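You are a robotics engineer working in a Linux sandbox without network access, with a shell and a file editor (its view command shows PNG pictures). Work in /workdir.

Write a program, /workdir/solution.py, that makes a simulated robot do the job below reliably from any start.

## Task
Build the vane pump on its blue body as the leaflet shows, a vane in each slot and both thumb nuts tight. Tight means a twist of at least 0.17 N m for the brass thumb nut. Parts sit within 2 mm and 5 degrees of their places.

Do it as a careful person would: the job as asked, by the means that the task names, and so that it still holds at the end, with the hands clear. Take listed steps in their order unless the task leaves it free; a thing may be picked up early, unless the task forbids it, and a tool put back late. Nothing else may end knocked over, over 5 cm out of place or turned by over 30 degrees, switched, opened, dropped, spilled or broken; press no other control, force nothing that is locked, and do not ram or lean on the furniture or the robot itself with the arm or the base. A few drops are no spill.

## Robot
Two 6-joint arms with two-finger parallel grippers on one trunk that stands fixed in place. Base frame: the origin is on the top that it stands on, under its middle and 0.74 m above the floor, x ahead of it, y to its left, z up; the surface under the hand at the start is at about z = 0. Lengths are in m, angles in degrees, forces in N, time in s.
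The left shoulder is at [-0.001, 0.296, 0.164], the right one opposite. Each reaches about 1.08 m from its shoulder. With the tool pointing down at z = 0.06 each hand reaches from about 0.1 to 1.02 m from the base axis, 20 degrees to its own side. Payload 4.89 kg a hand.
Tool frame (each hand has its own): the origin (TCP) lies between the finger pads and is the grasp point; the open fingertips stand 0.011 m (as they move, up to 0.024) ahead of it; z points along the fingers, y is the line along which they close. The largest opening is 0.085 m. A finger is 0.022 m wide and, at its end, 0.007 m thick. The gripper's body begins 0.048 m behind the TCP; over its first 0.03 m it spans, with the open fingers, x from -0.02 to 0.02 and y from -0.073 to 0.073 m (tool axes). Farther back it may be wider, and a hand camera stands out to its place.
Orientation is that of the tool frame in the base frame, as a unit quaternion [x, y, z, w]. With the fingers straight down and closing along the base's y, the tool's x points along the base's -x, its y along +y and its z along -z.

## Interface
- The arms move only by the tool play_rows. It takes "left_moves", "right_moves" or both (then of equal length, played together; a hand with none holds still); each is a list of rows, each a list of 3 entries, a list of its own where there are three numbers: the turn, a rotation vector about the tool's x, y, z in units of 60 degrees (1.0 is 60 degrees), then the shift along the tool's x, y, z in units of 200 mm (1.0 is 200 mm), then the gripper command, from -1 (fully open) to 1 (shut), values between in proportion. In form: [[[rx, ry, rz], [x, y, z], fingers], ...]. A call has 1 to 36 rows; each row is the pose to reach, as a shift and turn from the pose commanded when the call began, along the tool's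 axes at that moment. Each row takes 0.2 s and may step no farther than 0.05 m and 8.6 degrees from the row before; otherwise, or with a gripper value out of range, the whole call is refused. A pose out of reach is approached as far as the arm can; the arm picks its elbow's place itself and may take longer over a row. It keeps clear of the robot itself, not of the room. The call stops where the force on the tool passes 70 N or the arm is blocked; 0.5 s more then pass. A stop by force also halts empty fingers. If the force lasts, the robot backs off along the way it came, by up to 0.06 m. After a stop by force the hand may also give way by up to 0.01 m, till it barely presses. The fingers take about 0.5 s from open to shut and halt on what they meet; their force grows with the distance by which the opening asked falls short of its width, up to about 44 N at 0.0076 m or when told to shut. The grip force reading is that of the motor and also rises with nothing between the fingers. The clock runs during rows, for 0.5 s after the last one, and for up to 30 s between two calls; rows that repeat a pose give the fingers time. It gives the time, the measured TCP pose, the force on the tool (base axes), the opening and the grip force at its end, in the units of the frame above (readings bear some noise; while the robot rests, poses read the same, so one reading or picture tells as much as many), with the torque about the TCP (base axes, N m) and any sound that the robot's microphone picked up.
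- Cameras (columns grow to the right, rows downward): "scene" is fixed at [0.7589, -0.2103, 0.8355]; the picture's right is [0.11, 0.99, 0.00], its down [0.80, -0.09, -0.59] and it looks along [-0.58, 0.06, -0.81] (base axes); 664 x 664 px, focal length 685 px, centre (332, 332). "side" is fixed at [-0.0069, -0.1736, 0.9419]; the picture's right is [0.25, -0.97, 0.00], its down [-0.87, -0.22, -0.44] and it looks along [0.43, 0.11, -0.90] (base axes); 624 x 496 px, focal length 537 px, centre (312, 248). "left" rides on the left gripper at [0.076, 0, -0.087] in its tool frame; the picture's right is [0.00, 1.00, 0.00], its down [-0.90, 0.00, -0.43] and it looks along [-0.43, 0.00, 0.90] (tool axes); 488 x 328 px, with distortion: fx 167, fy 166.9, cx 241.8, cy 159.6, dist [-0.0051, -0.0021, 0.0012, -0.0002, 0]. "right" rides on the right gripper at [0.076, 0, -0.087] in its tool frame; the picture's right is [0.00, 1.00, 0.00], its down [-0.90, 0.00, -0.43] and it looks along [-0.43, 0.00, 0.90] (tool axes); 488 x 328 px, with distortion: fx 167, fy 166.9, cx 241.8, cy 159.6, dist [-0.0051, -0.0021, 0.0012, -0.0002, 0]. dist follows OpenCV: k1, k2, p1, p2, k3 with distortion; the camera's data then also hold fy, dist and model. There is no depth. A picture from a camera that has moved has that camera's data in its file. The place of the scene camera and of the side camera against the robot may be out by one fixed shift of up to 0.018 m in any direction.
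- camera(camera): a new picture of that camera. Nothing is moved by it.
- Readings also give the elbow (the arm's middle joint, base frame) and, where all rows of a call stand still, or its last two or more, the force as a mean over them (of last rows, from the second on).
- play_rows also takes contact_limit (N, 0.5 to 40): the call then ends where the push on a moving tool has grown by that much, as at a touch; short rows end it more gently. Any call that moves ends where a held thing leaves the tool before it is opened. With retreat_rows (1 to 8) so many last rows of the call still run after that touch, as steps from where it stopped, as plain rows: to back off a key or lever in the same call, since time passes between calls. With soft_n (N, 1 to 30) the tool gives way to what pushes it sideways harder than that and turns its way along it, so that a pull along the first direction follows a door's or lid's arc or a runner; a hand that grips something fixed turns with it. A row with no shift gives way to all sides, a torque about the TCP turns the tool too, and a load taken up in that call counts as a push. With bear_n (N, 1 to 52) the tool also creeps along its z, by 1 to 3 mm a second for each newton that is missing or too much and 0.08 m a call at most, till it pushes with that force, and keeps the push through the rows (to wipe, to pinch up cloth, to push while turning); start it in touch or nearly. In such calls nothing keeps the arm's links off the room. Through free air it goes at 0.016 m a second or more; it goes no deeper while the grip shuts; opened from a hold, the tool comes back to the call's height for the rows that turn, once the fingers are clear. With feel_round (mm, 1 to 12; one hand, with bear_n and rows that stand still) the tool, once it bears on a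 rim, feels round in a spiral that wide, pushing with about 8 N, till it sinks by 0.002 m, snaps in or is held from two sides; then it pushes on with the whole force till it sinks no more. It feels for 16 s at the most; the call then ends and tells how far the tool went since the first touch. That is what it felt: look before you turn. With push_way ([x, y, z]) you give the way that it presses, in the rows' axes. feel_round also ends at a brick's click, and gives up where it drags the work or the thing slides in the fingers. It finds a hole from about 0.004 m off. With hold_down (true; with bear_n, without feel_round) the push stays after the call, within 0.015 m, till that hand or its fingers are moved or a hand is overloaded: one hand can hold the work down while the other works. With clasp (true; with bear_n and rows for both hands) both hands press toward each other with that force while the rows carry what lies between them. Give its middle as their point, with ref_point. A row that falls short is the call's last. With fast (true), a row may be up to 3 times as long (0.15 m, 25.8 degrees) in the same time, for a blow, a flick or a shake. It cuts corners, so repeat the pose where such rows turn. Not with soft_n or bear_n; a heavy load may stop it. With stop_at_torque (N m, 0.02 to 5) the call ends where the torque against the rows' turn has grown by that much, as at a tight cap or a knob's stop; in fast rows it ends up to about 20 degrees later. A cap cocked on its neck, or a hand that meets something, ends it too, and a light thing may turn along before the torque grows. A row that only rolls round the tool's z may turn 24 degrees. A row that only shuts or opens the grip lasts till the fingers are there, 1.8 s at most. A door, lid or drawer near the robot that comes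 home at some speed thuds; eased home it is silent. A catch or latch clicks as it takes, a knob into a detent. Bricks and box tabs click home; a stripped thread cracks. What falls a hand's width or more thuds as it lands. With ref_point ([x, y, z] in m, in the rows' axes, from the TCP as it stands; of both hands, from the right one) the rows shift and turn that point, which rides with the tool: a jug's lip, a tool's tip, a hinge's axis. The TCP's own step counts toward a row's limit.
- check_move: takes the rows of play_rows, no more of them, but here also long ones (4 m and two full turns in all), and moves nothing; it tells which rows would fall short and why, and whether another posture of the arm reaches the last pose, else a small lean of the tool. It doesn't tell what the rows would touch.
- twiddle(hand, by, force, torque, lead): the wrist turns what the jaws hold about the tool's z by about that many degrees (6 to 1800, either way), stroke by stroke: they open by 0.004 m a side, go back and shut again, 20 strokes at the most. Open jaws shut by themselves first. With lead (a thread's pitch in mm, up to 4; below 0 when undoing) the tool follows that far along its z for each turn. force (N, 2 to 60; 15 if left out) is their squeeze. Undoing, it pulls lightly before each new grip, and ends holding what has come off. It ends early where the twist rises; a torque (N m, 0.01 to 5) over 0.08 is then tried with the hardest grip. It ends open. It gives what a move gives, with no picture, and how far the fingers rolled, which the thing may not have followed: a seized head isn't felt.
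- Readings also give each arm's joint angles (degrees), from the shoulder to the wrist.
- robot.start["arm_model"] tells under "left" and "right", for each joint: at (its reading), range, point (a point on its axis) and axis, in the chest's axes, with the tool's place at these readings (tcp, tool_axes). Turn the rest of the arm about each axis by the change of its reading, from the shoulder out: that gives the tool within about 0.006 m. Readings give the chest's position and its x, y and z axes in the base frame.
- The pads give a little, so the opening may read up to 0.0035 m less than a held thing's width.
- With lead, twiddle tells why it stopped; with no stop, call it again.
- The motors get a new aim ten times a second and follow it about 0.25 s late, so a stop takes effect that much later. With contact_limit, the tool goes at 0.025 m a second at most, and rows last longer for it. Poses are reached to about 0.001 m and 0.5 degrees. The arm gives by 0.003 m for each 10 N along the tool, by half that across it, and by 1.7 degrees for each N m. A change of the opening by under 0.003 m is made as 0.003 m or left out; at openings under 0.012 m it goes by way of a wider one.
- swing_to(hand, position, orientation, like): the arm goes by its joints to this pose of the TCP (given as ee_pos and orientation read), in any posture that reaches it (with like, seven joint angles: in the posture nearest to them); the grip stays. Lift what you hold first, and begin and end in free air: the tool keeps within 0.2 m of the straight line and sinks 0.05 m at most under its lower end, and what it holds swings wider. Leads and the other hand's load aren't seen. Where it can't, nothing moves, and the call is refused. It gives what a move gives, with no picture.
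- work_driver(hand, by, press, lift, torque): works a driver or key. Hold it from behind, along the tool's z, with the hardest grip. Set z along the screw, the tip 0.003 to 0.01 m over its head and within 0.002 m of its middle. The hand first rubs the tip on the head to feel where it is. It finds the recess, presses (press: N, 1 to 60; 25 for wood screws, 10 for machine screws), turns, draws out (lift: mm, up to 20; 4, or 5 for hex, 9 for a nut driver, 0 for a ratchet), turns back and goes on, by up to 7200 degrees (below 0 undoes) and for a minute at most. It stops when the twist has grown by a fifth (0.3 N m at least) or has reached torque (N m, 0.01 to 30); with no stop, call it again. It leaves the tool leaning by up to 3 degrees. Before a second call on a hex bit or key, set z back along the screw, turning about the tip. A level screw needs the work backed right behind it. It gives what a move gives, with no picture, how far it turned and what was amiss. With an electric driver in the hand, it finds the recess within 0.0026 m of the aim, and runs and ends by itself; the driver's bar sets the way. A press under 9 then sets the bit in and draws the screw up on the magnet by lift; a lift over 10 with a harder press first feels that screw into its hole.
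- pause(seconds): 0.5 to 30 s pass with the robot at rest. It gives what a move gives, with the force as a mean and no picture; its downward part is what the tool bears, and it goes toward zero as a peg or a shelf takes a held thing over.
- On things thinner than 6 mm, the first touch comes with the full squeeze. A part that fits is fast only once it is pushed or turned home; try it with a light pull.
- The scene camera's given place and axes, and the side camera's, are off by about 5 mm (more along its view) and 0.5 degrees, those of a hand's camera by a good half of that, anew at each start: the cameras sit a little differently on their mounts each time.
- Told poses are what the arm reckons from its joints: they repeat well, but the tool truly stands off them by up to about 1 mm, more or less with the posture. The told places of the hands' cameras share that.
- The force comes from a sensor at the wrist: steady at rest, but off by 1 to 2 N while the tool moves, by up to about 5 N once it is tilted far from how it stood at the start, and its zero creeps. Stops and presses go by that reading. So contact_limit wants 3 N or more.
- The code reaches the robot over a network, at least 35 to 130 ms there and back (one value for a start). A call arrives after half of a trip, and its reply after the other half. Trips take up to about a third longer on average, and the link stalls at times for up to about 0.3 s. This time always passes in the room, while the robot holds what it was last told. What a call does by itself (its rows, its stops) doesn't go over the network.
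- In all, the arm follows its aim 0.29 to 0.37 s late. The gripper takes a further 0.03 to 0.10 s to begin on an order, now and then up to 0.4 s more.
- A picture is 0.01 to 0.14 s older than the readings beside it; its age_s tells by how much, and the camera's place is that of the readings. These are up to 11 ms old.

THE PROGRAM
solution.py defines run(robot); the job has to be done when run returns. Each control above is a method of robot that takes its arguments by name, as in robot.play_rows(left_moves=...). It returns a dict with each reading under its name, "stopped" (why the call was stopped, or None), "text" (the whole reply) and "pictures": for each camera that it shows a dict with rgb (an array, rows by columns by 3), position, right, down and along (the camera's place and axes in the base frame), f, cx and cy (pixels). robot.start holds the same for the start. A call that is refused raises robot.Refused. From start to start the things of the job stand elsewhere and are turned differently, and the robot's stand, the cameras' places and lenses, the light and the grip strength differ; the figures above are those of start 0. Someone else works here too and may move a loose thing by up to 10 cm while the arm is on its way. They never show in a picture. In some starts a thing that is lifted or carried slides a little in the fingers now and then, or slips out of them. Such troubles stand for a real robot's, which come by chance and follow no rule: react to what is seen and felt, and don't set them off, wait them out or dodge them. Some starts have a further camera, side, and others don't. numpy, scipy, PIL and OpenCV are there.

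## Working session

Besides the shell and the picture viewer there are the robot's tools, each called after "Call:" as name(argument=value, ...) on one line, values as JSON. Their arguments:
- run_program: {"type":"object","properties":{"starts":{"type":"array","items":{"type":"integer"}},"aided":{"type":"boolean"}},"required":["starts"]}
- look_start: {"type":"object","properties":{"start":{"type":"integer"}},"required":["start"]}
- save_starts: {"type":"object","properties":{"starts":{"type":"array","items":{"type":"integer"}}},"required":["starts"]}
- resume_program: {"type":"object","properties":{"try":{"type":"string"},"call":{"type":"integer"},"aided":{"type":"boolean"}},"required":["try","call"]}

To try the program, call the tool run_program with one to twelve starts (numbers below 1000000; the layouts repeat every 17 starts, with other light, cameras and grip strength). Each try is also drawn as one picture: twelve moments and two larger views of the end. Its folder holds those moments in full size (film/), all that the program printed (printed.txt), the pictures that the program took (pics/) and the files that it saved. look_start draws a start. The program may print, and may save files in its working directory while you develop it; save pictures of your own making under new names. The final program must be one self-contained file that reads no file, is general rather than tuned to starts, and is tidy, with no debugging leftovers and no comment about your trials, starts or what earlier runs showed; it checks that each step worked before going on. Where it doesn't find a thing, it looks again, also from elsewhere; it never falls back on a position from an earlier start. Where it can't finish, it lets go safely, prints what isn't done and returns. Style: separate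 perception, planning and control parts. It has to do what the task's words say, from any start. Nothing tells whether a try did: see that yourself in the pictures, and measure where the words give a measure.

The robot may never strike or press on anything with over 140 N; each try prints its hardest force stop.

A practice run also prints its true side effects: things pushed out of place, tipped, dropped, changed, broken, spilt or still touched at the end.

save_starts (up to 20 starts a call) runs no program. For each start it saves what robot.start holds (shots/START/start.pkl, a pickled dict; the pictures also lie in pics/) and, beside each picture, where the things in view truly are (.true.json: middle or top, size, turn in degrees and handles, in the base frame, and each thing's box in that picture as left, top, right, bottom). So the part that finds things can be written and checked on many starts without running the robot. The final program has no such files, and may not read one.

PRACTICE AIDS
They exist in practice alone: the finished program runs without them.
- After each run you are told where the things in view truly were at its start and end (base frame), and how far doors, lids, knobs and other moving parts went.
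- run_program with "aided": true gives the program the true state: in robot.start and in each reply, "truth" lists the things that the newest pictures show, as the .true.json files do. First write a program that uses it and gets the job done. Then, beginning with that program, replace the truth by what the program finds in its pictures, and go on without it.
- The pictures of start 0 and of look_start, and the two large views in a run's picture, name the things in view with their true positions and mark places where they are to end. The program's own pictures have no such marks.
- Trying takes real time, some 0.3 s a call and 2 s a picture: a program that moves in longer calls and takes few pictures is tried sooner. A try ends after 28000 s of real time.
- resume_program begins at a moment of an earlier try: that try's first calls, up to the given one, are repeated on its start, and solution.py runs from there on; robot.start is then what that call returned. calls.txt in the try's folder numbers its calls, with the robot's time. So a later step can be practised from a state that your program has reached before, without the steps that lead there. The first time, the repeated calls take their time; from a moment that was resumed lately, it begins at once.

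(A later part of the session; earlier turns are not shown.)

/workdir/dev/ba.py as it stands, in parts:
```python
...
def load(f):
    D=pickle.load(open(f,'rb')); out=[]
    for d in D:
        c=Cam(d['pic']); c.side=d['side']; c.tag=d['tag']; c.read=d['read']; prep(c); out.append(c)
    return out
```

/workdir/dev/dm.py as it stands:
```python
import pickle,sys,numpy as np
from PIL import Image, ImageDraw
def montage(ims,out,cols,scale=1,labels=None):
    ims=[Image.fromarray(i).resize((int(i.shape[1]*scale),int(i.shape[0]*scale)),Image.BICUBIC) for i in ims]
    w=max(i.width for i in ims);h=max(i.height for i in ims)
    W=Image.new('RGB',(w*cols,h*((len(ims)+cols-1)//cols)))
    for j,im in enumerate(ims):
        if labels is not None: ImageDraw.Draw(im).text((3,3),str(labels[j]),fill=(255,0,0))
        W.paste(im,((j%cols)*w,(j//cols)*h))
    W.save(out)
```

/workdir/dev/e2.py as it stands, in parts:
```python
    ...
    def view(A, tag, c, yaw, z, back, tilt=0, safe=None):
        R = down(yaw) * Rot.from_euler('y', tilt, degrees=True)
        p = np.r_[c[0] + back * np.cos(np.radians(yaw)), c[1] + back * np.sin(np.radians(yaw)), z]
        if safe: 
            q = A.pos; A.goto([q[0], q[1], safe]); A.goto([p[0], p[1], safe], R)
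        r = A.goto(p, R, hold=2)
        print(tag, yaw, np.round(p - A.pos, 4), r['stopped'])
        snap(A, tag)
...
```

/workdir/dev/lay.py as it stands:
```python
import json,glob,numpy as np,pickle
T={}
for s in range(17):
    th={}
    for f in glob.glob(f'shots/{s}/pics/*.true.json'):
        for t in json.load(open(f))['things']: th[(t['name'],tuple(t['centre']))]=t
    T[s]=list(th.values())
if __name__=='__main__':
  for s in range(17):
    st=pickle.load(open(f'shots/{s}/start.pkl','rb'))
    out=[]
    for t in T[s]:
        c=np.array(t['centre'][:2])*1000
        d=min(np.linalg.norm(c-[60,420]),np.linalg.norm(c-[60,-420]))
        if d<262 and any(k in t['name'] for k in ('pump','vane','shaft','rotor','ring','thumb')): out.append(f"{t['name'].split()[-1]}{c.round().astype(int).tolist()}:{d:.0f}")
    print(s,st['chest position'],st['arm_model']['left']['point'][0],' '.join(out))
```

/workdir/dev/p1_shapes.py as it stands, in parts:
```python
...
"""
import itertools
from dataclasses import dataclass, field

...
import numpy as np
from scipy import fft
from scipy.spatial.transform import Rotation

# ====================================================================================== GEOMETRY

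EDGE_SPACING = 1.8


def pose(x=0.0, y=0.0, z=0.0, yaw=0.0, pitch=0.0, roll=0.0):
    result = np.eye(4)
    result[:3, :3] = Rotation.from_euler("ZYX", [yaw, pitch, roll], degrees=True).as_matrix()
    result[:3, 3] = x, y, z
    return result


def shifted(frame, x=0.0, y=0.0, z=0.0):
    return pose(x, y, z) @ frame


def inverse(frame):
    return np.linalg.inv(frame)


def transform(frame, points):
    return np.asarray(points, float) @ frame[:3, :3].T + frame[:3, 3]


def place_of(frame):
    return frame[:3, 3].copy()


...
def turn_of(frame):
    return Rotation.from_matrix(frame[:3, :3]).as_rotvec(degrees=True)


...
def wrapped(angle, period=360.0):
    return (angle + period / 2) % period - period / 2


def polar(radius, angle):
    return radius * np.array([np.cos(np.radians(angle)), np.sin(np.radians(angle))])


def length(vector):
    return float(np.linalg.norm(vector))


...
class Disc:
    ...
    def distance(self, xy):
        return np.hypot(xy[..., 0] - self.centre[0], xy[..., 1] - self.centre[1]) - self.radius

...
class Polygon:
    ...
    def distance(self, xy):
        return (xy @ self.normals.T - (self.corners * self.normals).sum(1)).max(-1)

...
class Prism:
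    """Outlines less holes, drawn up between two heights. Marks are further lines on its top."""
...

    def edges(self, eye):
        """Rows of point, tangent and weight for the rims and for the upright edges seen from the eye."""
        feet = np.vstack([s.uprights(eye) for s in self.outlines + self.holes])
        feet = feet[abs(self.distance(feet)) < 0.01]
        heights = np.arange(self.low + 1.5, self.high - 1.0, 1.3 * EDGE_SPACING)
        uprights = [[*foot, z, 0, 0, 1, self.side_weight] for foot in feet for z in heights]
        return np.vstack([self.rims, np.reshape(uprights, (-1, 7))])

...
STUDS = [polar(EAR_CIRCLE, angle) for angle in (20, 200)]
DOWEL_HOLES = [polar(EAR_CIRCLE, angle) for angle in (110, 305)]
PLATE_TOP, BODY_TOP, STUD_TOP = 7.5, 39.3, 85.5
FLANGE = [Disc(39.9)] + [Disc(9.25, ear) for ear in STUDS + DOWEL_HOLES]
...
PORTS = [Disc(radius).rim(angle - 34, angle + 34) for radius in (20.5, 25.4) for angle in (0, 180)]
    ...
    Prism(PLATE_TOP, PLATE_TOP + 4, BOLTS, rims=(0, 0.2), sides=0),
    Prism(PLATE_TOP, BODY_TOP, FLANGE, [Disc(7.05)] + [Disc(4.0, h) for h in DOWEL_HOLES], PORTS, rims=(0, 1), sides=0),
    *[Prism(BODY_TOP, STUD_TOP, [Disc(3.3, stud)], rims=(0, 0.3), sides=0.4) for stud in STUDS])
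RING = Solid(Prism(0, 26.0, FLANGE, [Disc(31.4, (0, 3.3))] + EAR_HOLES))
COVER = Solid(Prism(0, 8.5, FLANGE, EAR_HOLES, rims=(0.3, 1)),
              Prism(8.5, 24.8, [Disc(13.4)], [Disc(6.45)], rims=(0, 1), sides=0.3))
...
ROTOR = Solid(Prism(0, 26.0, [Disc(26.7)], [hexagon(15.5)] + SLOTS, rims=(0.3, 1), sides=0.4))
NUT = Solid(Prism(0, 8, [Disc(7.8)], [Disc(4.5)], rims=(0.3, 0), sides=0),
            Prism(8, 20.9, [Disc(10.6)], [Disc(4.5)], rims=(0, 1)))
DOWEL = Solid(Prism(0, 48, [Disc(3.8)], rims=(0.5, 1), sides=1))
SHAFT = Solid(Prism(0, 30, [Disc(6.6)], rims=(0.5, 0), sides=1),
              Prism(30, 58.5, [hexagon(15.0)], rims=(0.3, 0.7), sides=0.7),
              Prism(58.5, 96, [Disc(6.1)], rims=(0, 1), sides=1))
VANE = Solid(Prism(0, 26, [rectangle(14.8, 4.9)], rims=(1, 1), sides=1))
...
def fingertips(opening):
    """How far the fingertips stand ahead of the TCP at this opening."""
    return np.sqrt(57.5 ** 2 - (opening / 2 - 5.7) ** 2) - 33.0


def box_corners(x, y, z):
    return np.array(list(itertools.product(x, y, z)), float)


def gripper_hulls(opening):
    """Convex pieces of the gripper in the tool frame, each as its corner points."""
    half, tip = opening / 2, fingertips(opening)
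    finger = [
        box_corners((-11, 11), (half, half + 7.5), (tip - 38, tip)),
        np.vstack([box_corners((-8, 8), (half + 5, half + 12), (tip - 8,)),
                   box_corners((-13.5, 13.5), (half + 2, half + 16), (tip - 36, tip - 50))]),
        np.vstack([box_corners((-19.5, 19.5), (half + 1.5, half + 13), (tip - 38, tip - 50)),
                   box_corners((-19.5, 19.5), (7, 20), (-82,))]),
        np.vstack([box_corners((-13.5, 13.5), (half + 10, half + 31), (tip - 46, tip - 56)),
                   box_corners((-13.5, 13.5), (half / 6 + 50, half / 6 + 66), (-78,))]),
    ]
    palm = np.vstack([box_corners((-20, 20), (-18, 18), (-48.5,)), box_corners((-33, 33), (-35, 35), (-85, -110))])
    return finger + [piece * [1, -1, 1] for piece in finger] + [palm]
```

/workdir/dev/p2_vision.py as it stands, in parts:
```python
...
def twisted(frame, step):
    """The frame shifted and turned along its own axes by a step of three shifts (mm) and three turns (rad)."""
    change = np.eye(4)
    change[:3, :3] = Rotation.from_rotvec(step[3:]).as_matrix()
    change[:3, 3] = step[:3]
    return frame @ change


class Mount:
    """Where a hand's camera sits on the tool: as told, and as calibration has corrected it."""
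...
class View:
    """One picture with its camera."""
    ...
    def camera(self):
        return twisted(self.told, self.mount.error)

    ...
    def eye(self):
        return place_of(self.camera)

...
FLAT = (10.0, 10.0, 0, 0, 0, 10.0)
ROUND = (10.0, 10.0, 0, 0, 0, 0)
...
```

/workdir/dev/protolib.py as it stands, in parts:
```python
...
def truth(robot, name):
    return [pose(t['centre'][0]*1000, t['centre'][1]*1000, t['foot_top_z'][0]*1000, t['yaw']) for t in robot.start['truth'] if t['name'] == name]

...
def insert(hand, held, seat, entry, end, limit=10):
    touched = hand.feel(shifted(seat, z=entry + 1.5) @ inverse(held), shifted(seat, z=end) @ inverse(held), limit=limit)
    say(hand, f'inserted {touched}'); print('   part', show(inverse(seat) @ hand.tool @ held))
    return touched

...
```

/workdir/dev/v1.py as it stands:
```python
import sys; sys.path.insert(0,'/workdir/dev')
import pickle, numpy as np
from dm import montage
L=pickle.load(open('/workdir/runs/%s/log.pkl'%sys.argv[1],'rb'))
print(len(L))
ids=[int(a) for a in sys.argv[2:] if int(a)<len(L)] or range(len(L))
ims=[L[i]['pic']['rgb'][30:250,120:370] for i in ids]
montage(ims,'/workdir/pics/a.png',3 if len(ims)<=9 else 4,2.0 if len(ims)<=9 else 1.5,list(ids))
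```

Call:
resume_program(try="016_start0", call=282)

```text
start 0: the program ran to its end; ended at 601 s after 30 calls; force stops 0; side effects: none; picture: runs/017_start0/film.png
truly, at the start (base frame, m): pump dowel middle [0.374, -0.204, 0.029], turned 159.0 degrees; pump dowel middle [0.34, -0.293, 0.029], turned 159.0 degrees; hex drive shaft middle [0.357, -0.248, 0.053], turned -111.0 degrees; slotted rotor middle [0.313, 0.189, 0.013], turned 164.0 degrees; carbon vane middle [0.294, -0.173, 0.018], turned -111.0 degrees; carbon vane middle [0.277, -0.218, 0.018], turned -111.0 degrees; carbon vane middle [0.26, -0.263, 0.018], turned -111.0 degrees; carbon vane middle [0.329, -0.187, 0.018], turned -111.0 degrees; carbon vane middle [0.312, -0.231, 0.018], turned -111.0 degrees; carbon vane middle [0.295, -0.276, 0.018], turned -111.0 degrees; black cam ring middle [0.153, 0.052, 0.013], turned 166.0 degrees; pump cover middle [0.419, 0.072, 0.013], turned 28.0 degrees; brass thumb nut middle [0.299, 0.094, 0.011], turned -134.0 degrees; brass thumb nut middle [0.256, -0.362, 0.011], turned -28.0 degrees; vane pump leaflet middle [0.628, -0.084, 0.133], turned -89.0 degrees; bright steel gear middle [0.35, -0.44, 0.006], turned -91.0 degrees
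truly, at the end (base frame, m): pump dowel middle [0.333, -0.029, 0.05], turned 158.0 degrees; pump dowel middle [0.253, -0.071, 0.05], turned 159.0 degrees; hex drive shaft middle [0.29, -0.045, 0.056], turned -90.0 degrees; black cam ring middle [0.293, -0.045, 0.053], turned -90.0 degrees; pump cover middle [0.293, -0.045, 0.079], turned -90.0 degrees; brass thumb nut middle [0.306, -0.088, 0.086], turned -153.0 degrees; brass thumb nut middle [0.256, -0.362, 0.011], turned -28.0 degrees; vane holder middle [0.32, -0.234, 0.007], turned -111.0 degrees; vane pump leaflet middle [0.628, -0.084, 0.133], turned -89.0 degrees; bright steel gear middle [0.35, -0.44, 0.006], turned -91.0 degrees; yellow brass gear middle [0.255, -0.44, 0.006], turned -93.0 degrees
5.73 -87.27 109.97] yaw=-53.60 F=[-1.  -0.6  0.1] M=[ 0.15 -0.37  0.4 ] w=21.3 g=43.7 
  573.0 l turn 5: p=[305.73 -87.17 109.97] yaw=-54.52 F=[-1.3 -0.6  0.6] M=[ 0.08 -0.09  0.43] w=21.3 g=44.7 
  574.4 l turn 6: p=[305.73 -87.27 109.87] yaw=-55.54 F=[-1.3 -0.7  0.8] M=[0.02 0.   0.33] w=21.3 g=43.9 
  575.7 l turn 7: p=[305.63 -87.27 109.87] yaw=-56.47 F=[-1.6 -0.7  0.5] M=[ 0.17 -0.38  0.31] w=21.3 g=44.0 
  577.1 l turn 8: p=[305.73 -87.27 109.87] yaw=-60.42 F=[-0.7 -0.7 -0.2] M=[ 0.02 -0.18  0.3 ] w=21.6 g=44.4 
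  578.5 l turn 9: p=[305.63 -87.27 109.87] yaw=-64.68 F=[-1.3 -0.2  0.3] M=[ 0.14 -0.32  0.21] w=22.1 g=43.7 
  579.9 l turn 10: p=[305.83 -87.27 109.77] yaw=-68.82 F=[-1.  -0.4  0.3] M=[ 0.11 -0.21  0.15] w=22.1 g=43.9 
  581.2 l turn 11: p=[305.73 -87.17 109.77] yaw=-72.92 F=[-1.4  0.2  0.5] M=[-0.05 -0.07  0.09] w=22.1 g=43.9 
  582.6 l turn 12: p=[305.83 -87.17 109.77] yaw=-76.93 F=[-1.2 -0.5  0.5] M=[ 0.12 -0.26  0.14] w=21.6 g=43.9 
  584.0 l turn 13: p=[305.83 -87.17 109.77] yaw=-81.08 F=[-1.3  0.1  0.6] M=[-0.02 -0.04  0.  ] w=21.6 g=43.5 
  585.1 l open: p=[305.83 -87.17 109.67] yaw=-81.08 F=[-1.2 -0.3  0. ] M=[ 0.05 -0.19  0.02] w=32.5 g=0.1 
  586.4 l shut: p=[305.84 -87.24 109.7 ] yaw=-81.24 F=[-1.3  0.2  0.7] M=[-0.02 -0.06  0.02] w=21.6 g=44.1 
  587.8 l back 0: p=[305.94 -87.34 109.6 ] yaw=-80.76 F=[-1.4 -0.3  0.1] M=[ 0.05 -0.33 -0.28] w=21.6 g=43.3 
  589.2 l back 1: p=[305.94 -87.14 109.6 ] yaw=-79.71 F=[-1.5  0.2  0.1] M=[ 0.02 -0.26 -0.38] w=21.6 g=44.4 
  590.5 l back 2: p=[305.84 -87.14 109.6 ] yaw=-78.56 F=[-1.4 -0.7  0.1] M=[ 0.08 -0.24 -0.37] w=21.6 g=43.7 
  591.9 l back 3: p=[305.84 -87.24 109.6 ] yaw=-77.67 F=[-1.  -0.8 -0.1] M=[ 0.17 -0.37 -0.28] w=21.6 g=43.7 
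  593.3 l back 4: p=[305.94 -87.24 109.6 ] yaw=-76.61 F=[-1.1 -0.3  0.2] M=[-0.04  0.02 -0.24] w=21.6 g=43.6 
  594.6 l back 5: p=[305.94 -87.24 109.5 ] yaw=-75.72 F=[-1.4 -0.7  0. ] M=[ 0.13 -0.4  -0.29] w=21.6 g=44.0 
  596.0 l back 6: p=[305.84 -87.24 109.5 ] yaw=-74.48 F=[-1.6 -0.5  0.3] M=[ 0.2  -0.46 -0.2 ] w=21.6 g=44.1 
  597.4 l back 7: p=[305.84 -87.34 109.5 ] yaw=-73.74 F=[-0.9  0.   0.6] M=[ 0.01  0.01 -0.05] w=21.6 g=43.8 
  598.8 l back 8: p=[305.84 -87.34 109.5 ] yaw=-72.44 F=[-1.5  0.1  1. ] M=[ 0.01 -0.27 -0.07] w=21.6 g=44.0 
  600.2 l back 9: p=[305.84 -87.34 109.4 ] yaw=-71.45 F=[-1.8 -0.6  0.2] M=[ 0.1  -0.45 -0.18] w=21.6 g=43.8 
  601.4 l open: p=[305.94 -87.24 109.4 ] yaw=-71.04 F=[-1.2  0.  -0.1] M=[ 0.02 -0.17  0.02] w=32.5 g=0.1
```

```bash
cd /workdir; cut -c1-140 runs/017_start0/printed.txt | head -8; python dev/v1.py 016_start0 1 2 3 4 5 7 8 9 10
```

```text
  564.8 l shut: p=[305.73 -87.27 109.97] yaw=-49.19 F=[-1.5 -0.2  0.8] M=[ 0.01 -0.06 -0.01] w=20.7 g=44.1 
  566.1 l turn 0: p=[305.63 -87.27 109.97] yaw=-49.81 F=[-1.2 -1.5  0.1] M=[ 0.18 -0.28  0.18] w=20.7 g=44.3 
  567.5 l turn 1: p=[305.73 -87.27 109.97] yaw=-50.83 F=[-1.3 -0.8  0.1] M=[ 0.13 -0.3   0.23] w=21.3 g=43.7 
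  568.9 l turn 2: p=[305.63 -87.17 109.97] yaw=-51.55 F=[-1.4 -0.3  0.2] M=[ 0.23 -0.3   0.35] w=21.3 g=43.6 
  570.2 l turn 3: p=[305.63 -87.17 109.97] yaw=-52.47 F=[-1.5 -0.4  0.6] M=[ 0.11 -0.17  0.41] w=21.3 g=43.5 
  571.6 l turn 4: p=[305.73 -87.27 109.97] yaw=-53.60 F=[-1.  -0.6  0.1] M=[ 0.15 -0.37  0.4 ] w=21.3 g=43.7 
  573.0 l turn 5: p=[305.73 -87.17 109.97] yaw=-54.52 F=[-1.3 -0.6  0.6] M=[ 0.08 -0.09  0.43] w=21.3 g=44.7 
  574.4 l turn 6: p=[305.73 -87.27 109.87] yaw=-55.54 F=[-1.3 -0.7  0.8] M=[0.02 0.   0.33] w=21.3 g=43.9 
19
```

View /workdir/pics/a.png

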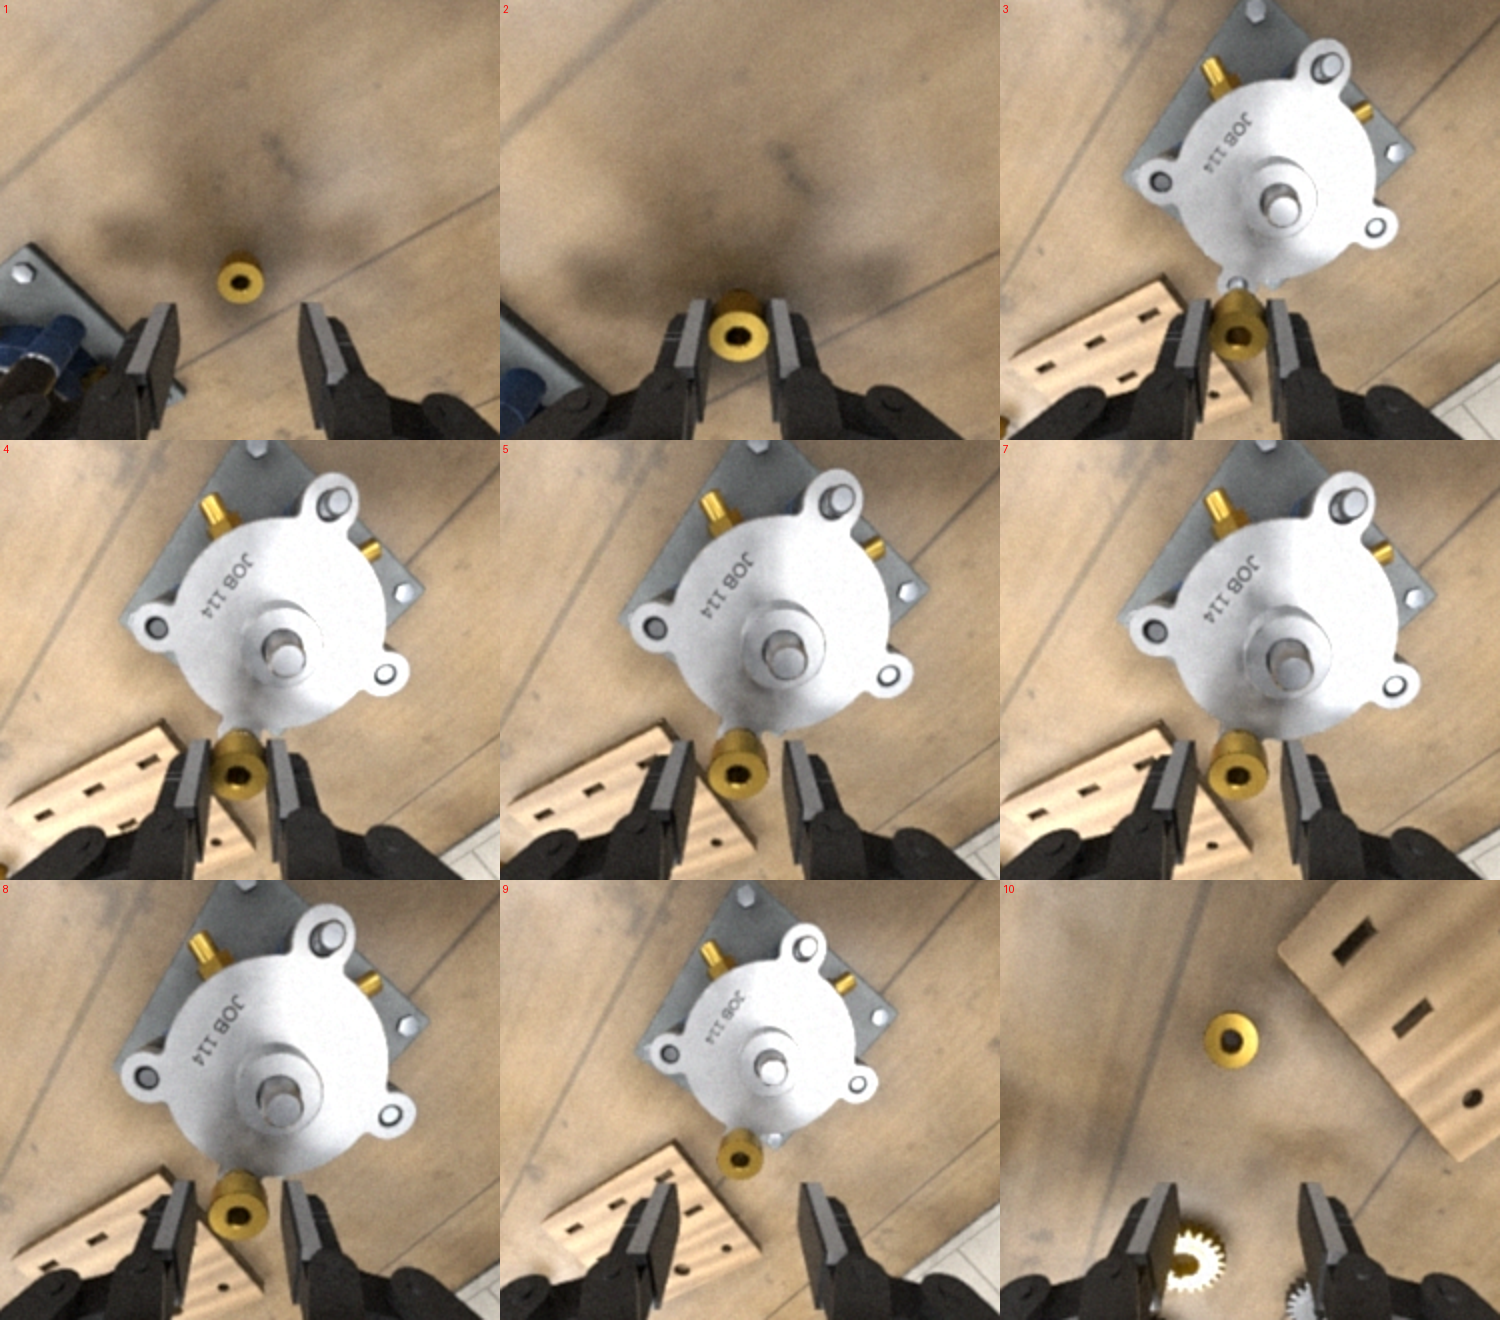

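```bash
cd /workdir; python - <<'E'
import pickle,numpy as np,sys
sys.path.insert(0,'dev')
from lay import T
def ray(s,u,v,z):
    p=pickle.load(open(f'shots/{s}/start.pkl','rb'))['pictures']['scene']
    d=np.array(p['along'])+(u-p['cx'])/p['f']*np.array(p['right'])+(v-p['cy'])/p['f']*np.array(p['down'])
    o=np.array(p['position']); return (o+d*(z-o[2])/d[2]).round(2)
print('lathe foot s3',ray(3,290/.7,(335-230)/.7,-.74),ray(3,395/.7,(378-230)/.7,-.74))
print('bench corner s3',ray(3,262/.7,(338-230)/.7,0))
print('rack s2',ray(2,(1212-928)/.7,170/.7,-.74),ray(2,(1078-928)/.7,148/.7,-.74))
print('rack s5',ray(5,(707-464)/.7,(345-230)/.7,-.74))
print('bench end s11',ray(11,(700-464)/.7,(624-460)/.7,0))
print('drill base s14',ray(14,(1130-928)/.7,(545-460)/.7,-.74), 'lathe', ray(14,(1295-928)/.7,(580-460)/.7,-.74))
for s in range(17):
    st=pickle.load(open(f'shots/{s}/start.pkl','rb'))
    lf=[t for t in T[s] if 'leaflet' in t['name']]
    print(s,st['left_ee_pos'],st['right_ee_pos'],[(t['centre'][:2],t['yaw']) for t in lf])
names={}
for s in range(17):
    for t in T[s]: names.setdefault(t['name'],t['size'])
print(names)
E
```

```text
lathe foot s3 [-0.56  2.06 -0.74] [ 0.02  2.06 -0.74]
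bench corner s3 [-0.08  1.08  0.  ]
rack s2 [-1.28 -0.1  -0.74] [-1.25 -0.79 -0.74]
rack s5 [-1.28 -0.25 -0.74]
bench end s11 [0.35 0.63 0.  ]
drill base s14 [-1.22  1.21 -0.74] lathe [-0.42  1.58 -0.74]
0 [0.5607, 0.0244, 0.347] [0.4301, -0.4142, 0.3257] [([0.628, -0.084], -89.0)]
1 [0.4744, 0.0008, 0.2852] [0.4472, -0.4505, 0.3131] [([0.607, -0.061], -88.0)]
2 [0.4477, 0.4272, 0.2932] [0.3865, 0.0412, 0.3017] [([0.61, 0.197], -84.0)]
3 [0.2082, 0.9202, 0.2808] [0.3885, 0.0054, 0.3428] [([0.589, -0.085], -90.0)]
4 [0.539, 0.1567, 0.279] [0.6137, -0.4681, 0.323] [([0.579, 0.035], -91.0), ([0.539, -0.635], -90.0)]
5 [0.5427, 0.1417, 0.3024] [0.5709, -0.2226, 0.2834] [([0.596, 0.079], -92.0)]
6 [0.4745, -0.0095, 0.292] [0.5126, -0.4493, 0.2965] [([0.588, 0.031], -89.0), ([0.589, -0.635], -90.0)]
7 [0.5513, 0.2545, 0.2858] [0.5136, -0.2255, 0.3654] [([0.609, 0.064], -89.0)]
8 [0.5279, 0.1895, 0.3775] [0.5527, -0.2245, 0.3367] [([0.622, 0.26], -88.0), ([0.589, -0.485], -90.0)]
9 [0.3874, -0.0231, 0.3443] [0.4029, -0.4467, 0.3333] [([0.551, -0.046], -98.0), ([0.539, -0.635], -90.0)]
10 [0.3839, -0.0561, 0.3355] [0.3031, -0.7762, 0.3006] [([0.539, -0.685], -90.0)]
11 [0.5242, 0.2018, 0.319] [0.4936, -0.2673, 0.3701] [([0.603, 0.184], -91.0)]
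12 [0.4665, 0.0878, 0.3538] [0.4729, -0.3015, 0.3614] [([0.591, -0.065], -98.0)]
13 [0.4749, -0.007, 0.2934] [0.524, -0.4898, 0.3729] [([0.609, 0.01], -83.0)]
14 [0.561, -0.0307, 0.3428] [0.5104, -0.5667, 0.3711] [([0.564, -0.012], -75.0), ([0.589, -0.685], -90.0)]
15 [0.5581, 0.0579, 0.349] [0.5443, -0.425, 0.3144] [([0.61, 0.088], -94.0), ([0.589, -0.585], -90.0)]
16 [0.6306, 0.173, 0.2907] [0.5706, -0.337, 0.3761] [([0.597, 0.052], -91.0), ([0.588, -0.585], -90.0)]
{'pump dowel': [0.008, 0.008, 0.048], 'hex drive shaft': [0.015, 0.017, 0.096], 'slotted rotor': [0.054, 0.053, 0.026], 'carbon vane': [0.015, 0.005, 0.026], 'black cam ring': [0.105, 0.099, 0.026], 'pump cover': [0.105, 0.099, 0.025], 'brass thumb nut': [0.022, 0.021, 0.021], 'vane pump leaflet': [0.42, 0.193, 0.265], 'bright steel gear': [0.052, 0.052, 0.012], 'vane holder': [0.14, 0.13, 0.014], 'change gear leaflet': [0.42, 0.193, 0.265], 'brown fiber gear': [0.058, 0.058, 0.012], 'red spacing collar': [0.029, 0.029, 0.012]}
```

```bash
cd /workdir/dev; python - <<'E'
s=open('p1_shapes.py').read()
s=s.replace("from scipy import fft\n","from scipy import fft\nfrom scipy.spatial import ConvexHull\n")
s=s.replace("import itertools\n","import functools\nimport itertools\n")
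s=s.replace("EDGE_SPACING = 1.8\n","EDGE_SPACING = 1.8\nORIGIN = np.eye(4)\n")
s=s.replace("PLATE_TOP, BODY_TOP, STUD_TOP = 7.5, 39.3, 85.5","PLATE_TOP, BODY_TOP, RING_TOP, COVER_TOP, STUD_TOP = 7.5, 40.0, 66.0, 75.0, 85.8\nDOWEL_FOOT, SHAFT_FOOT, VANE_CIRCLE, CHAMFER = 26.0, 8.0, 20.2, 0.6")
s=s.replace("""    Prism(PLATE_TOP, BODY_TOP, FLANGE, [Disc(7.05)] + [Disc(4.0, h) for h in DOWEL_HOLES], PORTS, rims=(0, 1), sides=0),""","""    Prism(PLATE_TOP, BODY_TOP - CHAMFER, FLANGE, [Disc(7.05)] + [Disc(4.0, hole) for hole in DOWEL_HOLES], PORTS,
          rims=(0, 1), sides=0),""")
s=s.replace("*[Prism(BODY_TOP, STUD_TOP, [Disc(3.3, stud)]","*[Prism(BODY_TOP, STUD_TOP - CHAMFER / 2, [Disc(3.3, stud)]")
s=s.replace('''    def edges(self, eye):
        rows = np.vstack([prism.edges(eye) for prism in self.prisms])''','''    def distance(self, points):
        return np.min([np.max([p.distance(points[:, :2]), points[:, 2] - p.high, p.low - points[:, 2]], 0)
                       for p in self.prisms], 0)

    def edges(self, eye):
        rows = np.vstack([prism.edges(eye) for prism in self.prisms])''')
s=s.replace('''    return finger + [piece * [1, -1, 1] for piece in finger] + [palm]''','''    return finger + [piece * [1, -1, 1] for piece in finger] + [palm]


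CAMERA_HOUSING = box_corners((30, 104), (-24, 24), (-76, -125))''')
open('p1_shapes.py','w').write(s)
E
cat > p3_control.py <<'E'


# ====================================================================================== CONTROL

DOWN = pose(pitch=180)
FULL_OPENING = 85.0
WRIST_OFFSET, WRIST_LENGTH = 133.3, 242.0
PARKED_HEADING, SWING_RADIUS, SWING_HEIGHT = 160.0, 470.0, 420.0
ROWS_PER_MOVE = 21


class Trouble(Exception):
    """A step didn't go as planned."""


def tool_pose(x, y, z, yaw):
    """The fingers straight down, with the camera looking along yaw."""
    return pose(x, y, z, yaw) @ DOWN


def tool_yaw(tool):
    return float(np.degrees(np.arctan2(-tool[0, 1], tool[1, 1])))


def at_height(frame, z):
    return shifted(frame, z=z - frame[2, 3])


class Hand:
    """One arm with its gripper and camera. Its poses are in the frame in which its camera's places are told."""

    def __init__(self, robot, side):
        self.robot, self.side = robot, side
        self.base = np.array(robot.start["arm_model"][side]["point"][0][:2]) * 1000
        self.outward = 1 if side == "left" else -1
        self.mount = Mount()
        self.asked_opening = FULL_OPENING
        self.offsets = []
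        self.parked = False
        self.note(robot.start)
        self.look()

    def note(self, reply):
        self.reply, self.view = reply, None
        self.told = np.eye(4)
        self.told[:3, :3] = Rotation.from_quat(reply[self.side + "_orientation"]).as_matrix()
        self.told[:3, 3] = np.array(reply[self.side + "_ee_pos"]) * 1000
        self.opening = reply[self.side + "_opening"] * 1000
        self.force = np.array(reply[self.side + "_wrist_force"])
        self.moment = np.array(reply[self.side + "_moment"])
        return reply["stopped"] if "stopped" in reply else None

    @property
    def tool(self):
        return self.view.tool if self.view else shifted(self.told, *np.mean(self.offsets, 0))

    def look(self):
        self.view = View(self.robot.camera(camera=self.side)["pictures"][self.side], self.mount, self.opening)
        self.offsets = self.offsets[-7:] + [place_of(self.view.tool) - place_of(self.told)]
        return self.view

    def wrist(self, tool):
        """Where the wrist is at this pose, seen from the arm's base."""
        return transform(tool, [0, 0, -WRIST_LENGTH])[:2] - self.base

    def heading(self, tool):
        """Where the arm points at this pose."""
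        away = self.wrist(tool)
        aside = np.arcsin(min(1.0, WRIST_OFFSET / max(length(away), 1.0)))
        return float(np.degrees(np.arctan2(away[1], away[0]) + self.outward * aside))

    def twist(self, tool):
        """About how far the last joint is from its middle at this pose."""
        return wrapped(tool_yaw(tool) - self.heading(tool))

    def upright(self, x, y, z):
        """The fingers straight down at this place, with the last joint in its middle."""
        return tool_pose(x, y, z, self.heading(tool_pose(x, y, z, 0)))

    def between(self, start, end, step, turn_step):
        """Poses from start to end: round the arm's base where it's in the way, turning as the last joint allows."""
        swing = self.twist(end) - self.twist(start) + self.heading(end) - self.heading(start)
        rest = turn_of(inverse(start) @ pose(yaw=-swing) @ end)
        first, last = (complex(*(frame[:2, 3] - self.base)) for frame in (start, end))
        shares = np.linspace(0, 1, 41)
        track = first + shares * (last - first)
        if abs(track).min() < min(abs(first), abs(last), 320) - 5:
            track = (np.interp(shares, (0, 1), np.abs([first, last]))
                     * np.exp(1j * np.interp(shares, (0, 1), np.angle([first, last]))))
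        rise = end[2, 3] - start[2, 3]
        span = np.hypot(abs(np.diff(track)).max() * 40, rise)
        count = int(max(1, np.ceil(span / step), np.ceil((abs(swing) + length(rest)) / turn_step)))
        poses = []
        for share in np.arange(1, count + 1) / count:
            frame = twisted(pose(yaw=share * swing) @ start, np.r_[0, 0, 0, np.radians(rest * share)])
            spot = np.interp(share, shares, track)
            frame[:3, 3] = self.base[0] + spot.real, self.base[1] + spot.imag, start[2, 3] + share * rise
            poses.append(frame)
        return poses

    def way(self, stations, step, turn_step):
        starts = [self.tool] + list(stations)
        return [frame for start, end in zip(starts, stations) for frame in self.between(start, end, step, turn_step)]

    def rows(self, poses):
        back, turn, rows = inverse(self.tool), np.zeros(3), []
        fingers = float(np.clip(1 - 2 * self.asked_opening / FULL_OPENING, -1, 1))
        for frame in poses:
            short = turn_of(back @ frame)
            ways_round = [short + laps * 360 * short / max(length(short), 1e-9) for laps in (0, -1, 1)]
            turn = ways_round[int(np.argmin([length(other - turn) for other in ways_round]))]
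            rows.append([(turn / 60).tolist(), (place_of(back @ frame) / 200).tolist(), fingers])
        return {self.side + "_moves": rows}

    def may_reach(self, tool):
        """A quick look at whether a pose lies within the arm's ring and the last joint's range."""
        return 225 < length(self.wrist(tool)) < 915 and abs(self.twist(tool)) < 168

    def reaches(self, *stations):
        """Whether the arm can go through these poses without meeting the robot or a joint's end."""
        if not all(self.may_reach(tool) for tool in stations):
            return False
        try:
            reply = self.robot.check_move(**self.rows(self.way(stations, 150, 60)))
        except self.robot.Refused:
            return False
        return "fall short" not in reply["text"]

    def play(self, poses, **options):
        """Plays one call; returns why it stopped early, or None."""
        try:
            return self.note(self.robot.play_rows(**self.rows(poses), **options))
        except self.robot.Refused as refusal:
            raise Trouble(f"a move of the {self.side} arm was refused: {refusal}") from refusal

    def move(self, *stations, step=40.0):
        """Goes through free air by way of these poses."""
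        poses = self.way(stations, step, 7.5)
        poses.append(poses[-1])
        for first in range(0, len(poses), ROWS_PER_MOVE):
            if first and length(place_of(self.tool) - place_of(poses[first])) > 48:
                raise Trouble(f"the {self.side} arm fell behind on its way")
            stopped = self.play(poses[first:first + ROWS_PER_MOVE])
            if stopped:
                raise Trouble(f"the {self.side} arm was {stopped}")
        if length(place_of(self.tool) - place_of(stations[-1])) > 15:
            raise Trouble(f"the {self.side} arm fell short of its aim")

    def travel(self, target, height):
        """Goes up to the height, across, and down to the target."""
        self.move(at_height(self.tool, max(height, self.tool[2, 3])), at_height(target, max(height, target[2, 3])), target)

    def feel(self, *stations, limit=5.0, step=4.0):
        """Goes slowly by way of these poses; returns whether a touch ended the way."""
        poses = self.way(stations, step, 4.0)
        poses.append(poses[-1])
        return any(self.play(poses[first:first + 36], contact_limit=limit) for first in range(0, len(poses), 36))

    def bear(self, force, seconds=2.0, **options):
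        """Pushes straight down with this force, then eases off without lifting."""
        downward = (-self.tool[2, :3]).tolist()
        self.play([self.tool] * int(seconds / 0.2), bear_n=force, push_way=downward, **options)
        self.play([self.tool] * 5, bear_n=1, push_way=downward)

    def set_opening(self, width):
        self.asked_opening = min(width, FULL_OPENING)
        self.play([self.tool])

    def screw(self, angle, pitch, torque):
        """Turns what stands between the fingers clockwise; returns why that ended early, or None."""
        stopped = self.note(self.robot.twiddle(hand=self.side, by=angle, lead=pitch, torque=torque))
        self.asked_opening = self.opening
        return stopped

    def swung(self, heading):
        """The pose high up with the arm pointing this far to its own side."""
        yaw = heading * self.outward
        spot = self.base + polar(SWING_RADIUS, yaw) + polar(WRIST_OFFSET, yaw - 90 * self.outward)
        return tool_pose(*spot, SWING_HEIGHT, yaw)

    def park(self):
        """Swings the arm back, so that its shoulder leaves room for the other hand."""
        if not self.parked:
            self.move(at_height(self.tool, max(self.tool[2, 3], 190)), self.swung(0), self.swung(PARKED_HEADING))
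            self.parked = True

    def unpark(self):
        if self.parked:
            self.parked = False
            self.move(self.swung(0))
E
cat > p4_planning.py <<'E'


# ====================================================================================== PLANNING

CLEAR_HEIGHT = 116.0
TRAVEL_HEIGHT = 150.0
FRONT_LIMIT = 400.0


@dataclass(frozen=True, eq=False)
class Kind:
    """How a sort of part is gripped and seated."""
    name: str
    solid: Solid
    width: float
    grip_height: float
    grip_yaws: tuple
    symmetry: int
    spread: tuple
    room: float = 16.0
    drop: int = 0

    def grasp(self, yaw, lean):
        """The tool's pose in the part's frame."""
        return pose(z=self.grip_height, yaw=yaw, pitch=lean) @ pose(z=fingertips(self.width)) @ DOWN

    @property
    def opening(self):
        return min(self.width + self.room, FULL_OPENING)


ALL_ROUND = tuple(range(0, 360, 30))
DOWELS = Kind("dowel", DOWEL, 7.8, 34.0, ALL_ROUND, 30, ROUND)
SHAFTS = Kind("shaft", SHAFT, 12.0, 76.0, ALL_ROUND, 60, (10, 10, 0, 0, 0, 2))
RINGS = Kind("cam ring", RING, 80.0, 12.0, (155, 335, 72.5, 252.5, 145, 325, 165, 345), 360, FLAT)
ROTORS = Kind("rotor", ROTOR, 53.4, 18.0, ALL_ROUND[1::2], 60, FLAT, drop=16)
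VANES = Kind("vane", VANE, 4.9, 16.0, (0, 180), 180, (10, 10, 0, 0, 0, 2), room=12.0, drop=19)
COVERS = Kind("cover", COVER, 27.5, 13.0, ALL_ROUND, 360, FLAT, room=20.0)
NUTS = Kind("thumb nut", NUT, 21.4, 9.0, ALL_ROUND, 30, ROUND)


@dataclass(frozen=True, eq=False)
class Step:
    """One part to fit, in the body's frame: its seat, the height at which its foot first meets the pump,
    the height from which on it is guided, and the spot on its top that tells whether it is home."""
    name: str
    kind: Kind
    seat: np.ndarray
    entry: float
    guided: float
    spot: tuple


def leaflet_steps():
    steps = [Step(f"dowel {n + 1}", DOWELS, pose(*hole, DOWEL_FOOT), BODY_TOP, BODY_TOP - 3, (0, 0, 48))
             for n, hole in enumerate(DOWEL_HOLES)]
    steps += [Step("shaft", SHAFTS, pose(z=SHAFT_FOOT), BODY_TOP, BODY_TOP - 15, (0, 0, 96)),
              Step("cam ring", RINGS, pose(z=BODY_TOP), STUD_TOP, BODY_TOP + 4, (*polar(35, 252), 26)),
              Step("rotor", ROTORS, pose(z=BODY_TOP), SHAFT_FOOT + 96, RING_TOP - 6, (*polar(22, 90), 26))]
    steps += [Step(f"vane {n + 1}", VANES, pose(*polar(VANE_CIRCLE, 60 * n), BODY_TOP, 60 * n), RING_TOP, RING_TOP - 5,
                   (2, 0, 26)) for n in range(6)]
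    steps += [Step("cover", COVERS, pose(z=RING_TOP), SHAFT_FOOT + 96, RING_TOP + 3, (*polar(30, 252), 9))]
    steps += [Step(f"thumb nut {n + 1}", NUTS, pose(*stud, COVER_TOP), STUD_TOP, STUD_TOP - 1.5, (0, 0, 21))
              for n, stud in enumerate(STUDS)]
    return steps


@functools.lru_cache(maxsize=None)
def gripper_shape(opening):
    """The gripper's corners, and the planes of its convex pieces."""
    pieces = gripper_hulls(opening) + [CAMERA_HOUSING]
    return np.vstack(pieces), [np.unique(ConvexHull(piece).equations.round(6), axis=0) for piece in pieces]


def clearance(tool, opening, obstacles):
    """About how far the gripper stays from the bench and from these (solid, pose) pairs."""
    corners, hulls = gripper_shape(round(opening))
    corners = transform(tool, corners)
    gap = corners[:, 2].min()
    for solid, place in obstacles:
        if length((place_of(place) - place_of(tool))[:2]) < solid.radius + 180:
            points = transform(inverse(tool) @ place, solid.points)
            gap = min(gap, solid.distance(transform(inverse(place), corners)).min(),
                      *((points @ planes[:, :3].T + planes[:, 3]).max(1).min() for planes in hulls))
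    return float(gap)


def awkwardness(hand, tool):
    """Lower for an easy wrist, and for a hand that keeps back from what stands at the bench's far side."""
    front = transform(tool, gripper_shape(40)[0])[:, 0].max()
    return abs(hand.twist(tool)) / 60 + max(0.0, front - FRONT_LIMIT) / 15


def grasps(hand, kind, place, obstacles, leans):
    """The grasps of a part that touch nothing known, the easiest first."""
    found = []
    for yaw, lean in itertools.product(kind.grip_yaws, leans):
        grasp = kind.grasp(yaw, lean)
        if hand.may_reach(place @ grasp) and clearance(place @ grasp, kind.opening, [(kind.solid, place)]) > 1.5:
            gap = clearance(place @ grasp, kind.opening, obstacles)
            if gap > 1.5:
                found.append((awkwardness(hand, place @ grasp) + max(0.0, 7 - gap) + abs(lean), grasp))
    return [grasp for _, grasp in sorted(found, key=lambda option: option[0])]


def seatings(hand, kind, seat, grasp, pump):
    """The turns of a seat at which the hand has room to let go, each with the height that the part is then above it."""
    turned = [seat @ pose(yaw=yaw) for yaw in range(0, 360, kind.symmetry)]
    for place in sorted(turned, key=lambda place: awkwardness(hand, place @ grasp)):
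        if hand.may_reach(place @ grasp):
            for height in range(kind.drop + 1):
                tool = shifted(place, z=height) @ grasp
                if min(clearance(tool, opening, pump) for opening in (kind.width, kind.opening)) > 1.5:
                    yield inverse(seat) @ place, height
                    break


@dataclass
class Plan:
    hand: Hand
    grasp: np.ndarray
    turn: np.ndarray
    drop: float


def carrying_height(tool, place):
    """The tool's height at which the foot of the part that it holds passes over everything."""
    return max(TRAVEL_HEIGHT, CLEAR_HEIGHT + tool[2, 3] - place[2, 3])


def plan_transfer(hand, kind, place, seat, obstacles, pump, leans):
    """A grasp with which this hand can both take the part and seat it, or None."""
    for grasp in grasps(hand, kind, place, obstacles, leans):
        height = carrying_height(place @ grasp, place)
        ways = list(itertools.islice(seatings(hand, kind, seat, grasp, pump), 3))
        if ways and hand.reaches(at_height(place @ grasp, height), shifted(place @ grasp, z=-3)):
            for turn, drop in ways:
                tool = shifted(seat @ turn, z=drop) @ grasp
                if hand.reaches(at_height(tool, height), tool):
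                    return Plan(hand, grasp, turn, drop)
    return None
E
python - <<'E'
import sys
sys.path.insert(0,'/workdir/dev')
import os; os.chdir('/workdir')
from lay import T
import pprint
keep={'pump dowel':'DOWELS','hex drive shaft':'SHAFTS','slotted rotor':'ROTORS','carbon vane':'VANES','black cam ring':'RINGS','pump cover':'COVERS','brass thumb nut':'NUTS','vane holder':'HOLDER'}
L={s:[(keep[t['name']],t['centre'][0]*1000,t['centre'][1]*1000,t['foot_top_z'][0]*1000,t['yaw']) for t in T[s] if t['name'] in keep] for s in range(17)}
for s in L: print(s,len(L[s]),[ (round(x),round(y),w) for n,x,y,z,w in L[s] if n in('HOLDER','SHAFTS')])
open('dev/layouts.py','w').write('LAYOUTS = '+repr(L)+'\n')
E
```

```text
0 14 [(357, -248, -111.0)]
1 14 [(353, -209, -96.0)]
2 15 [(256, 8, -94.0), (216, 11, -94.0)]
3 14 [(269, 314, -113.0)]
4 14 [(378, -134, -84.0)]
5 14 [(294, -134, -82.0)]
6 14 [(396, -154, -58.0)]
7 14 [(335, -141, -111.0)]
8 14 [(364, -66, -108.0)]
9 14 [(266, -221, -91.0)]
10 14 [(235, -234, -64.0)]
11 14 [(260, -129, -119.0)]
12 13 [(216, -108, -88.0)]
13 15 [(442, -192, -92.0), (402, -190, -92.0)]
14 14 [(268, -250, -70.0)]
15 14 [(248, -159, -102.0)]
16 6 [(247, -141, -112.0)]
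```

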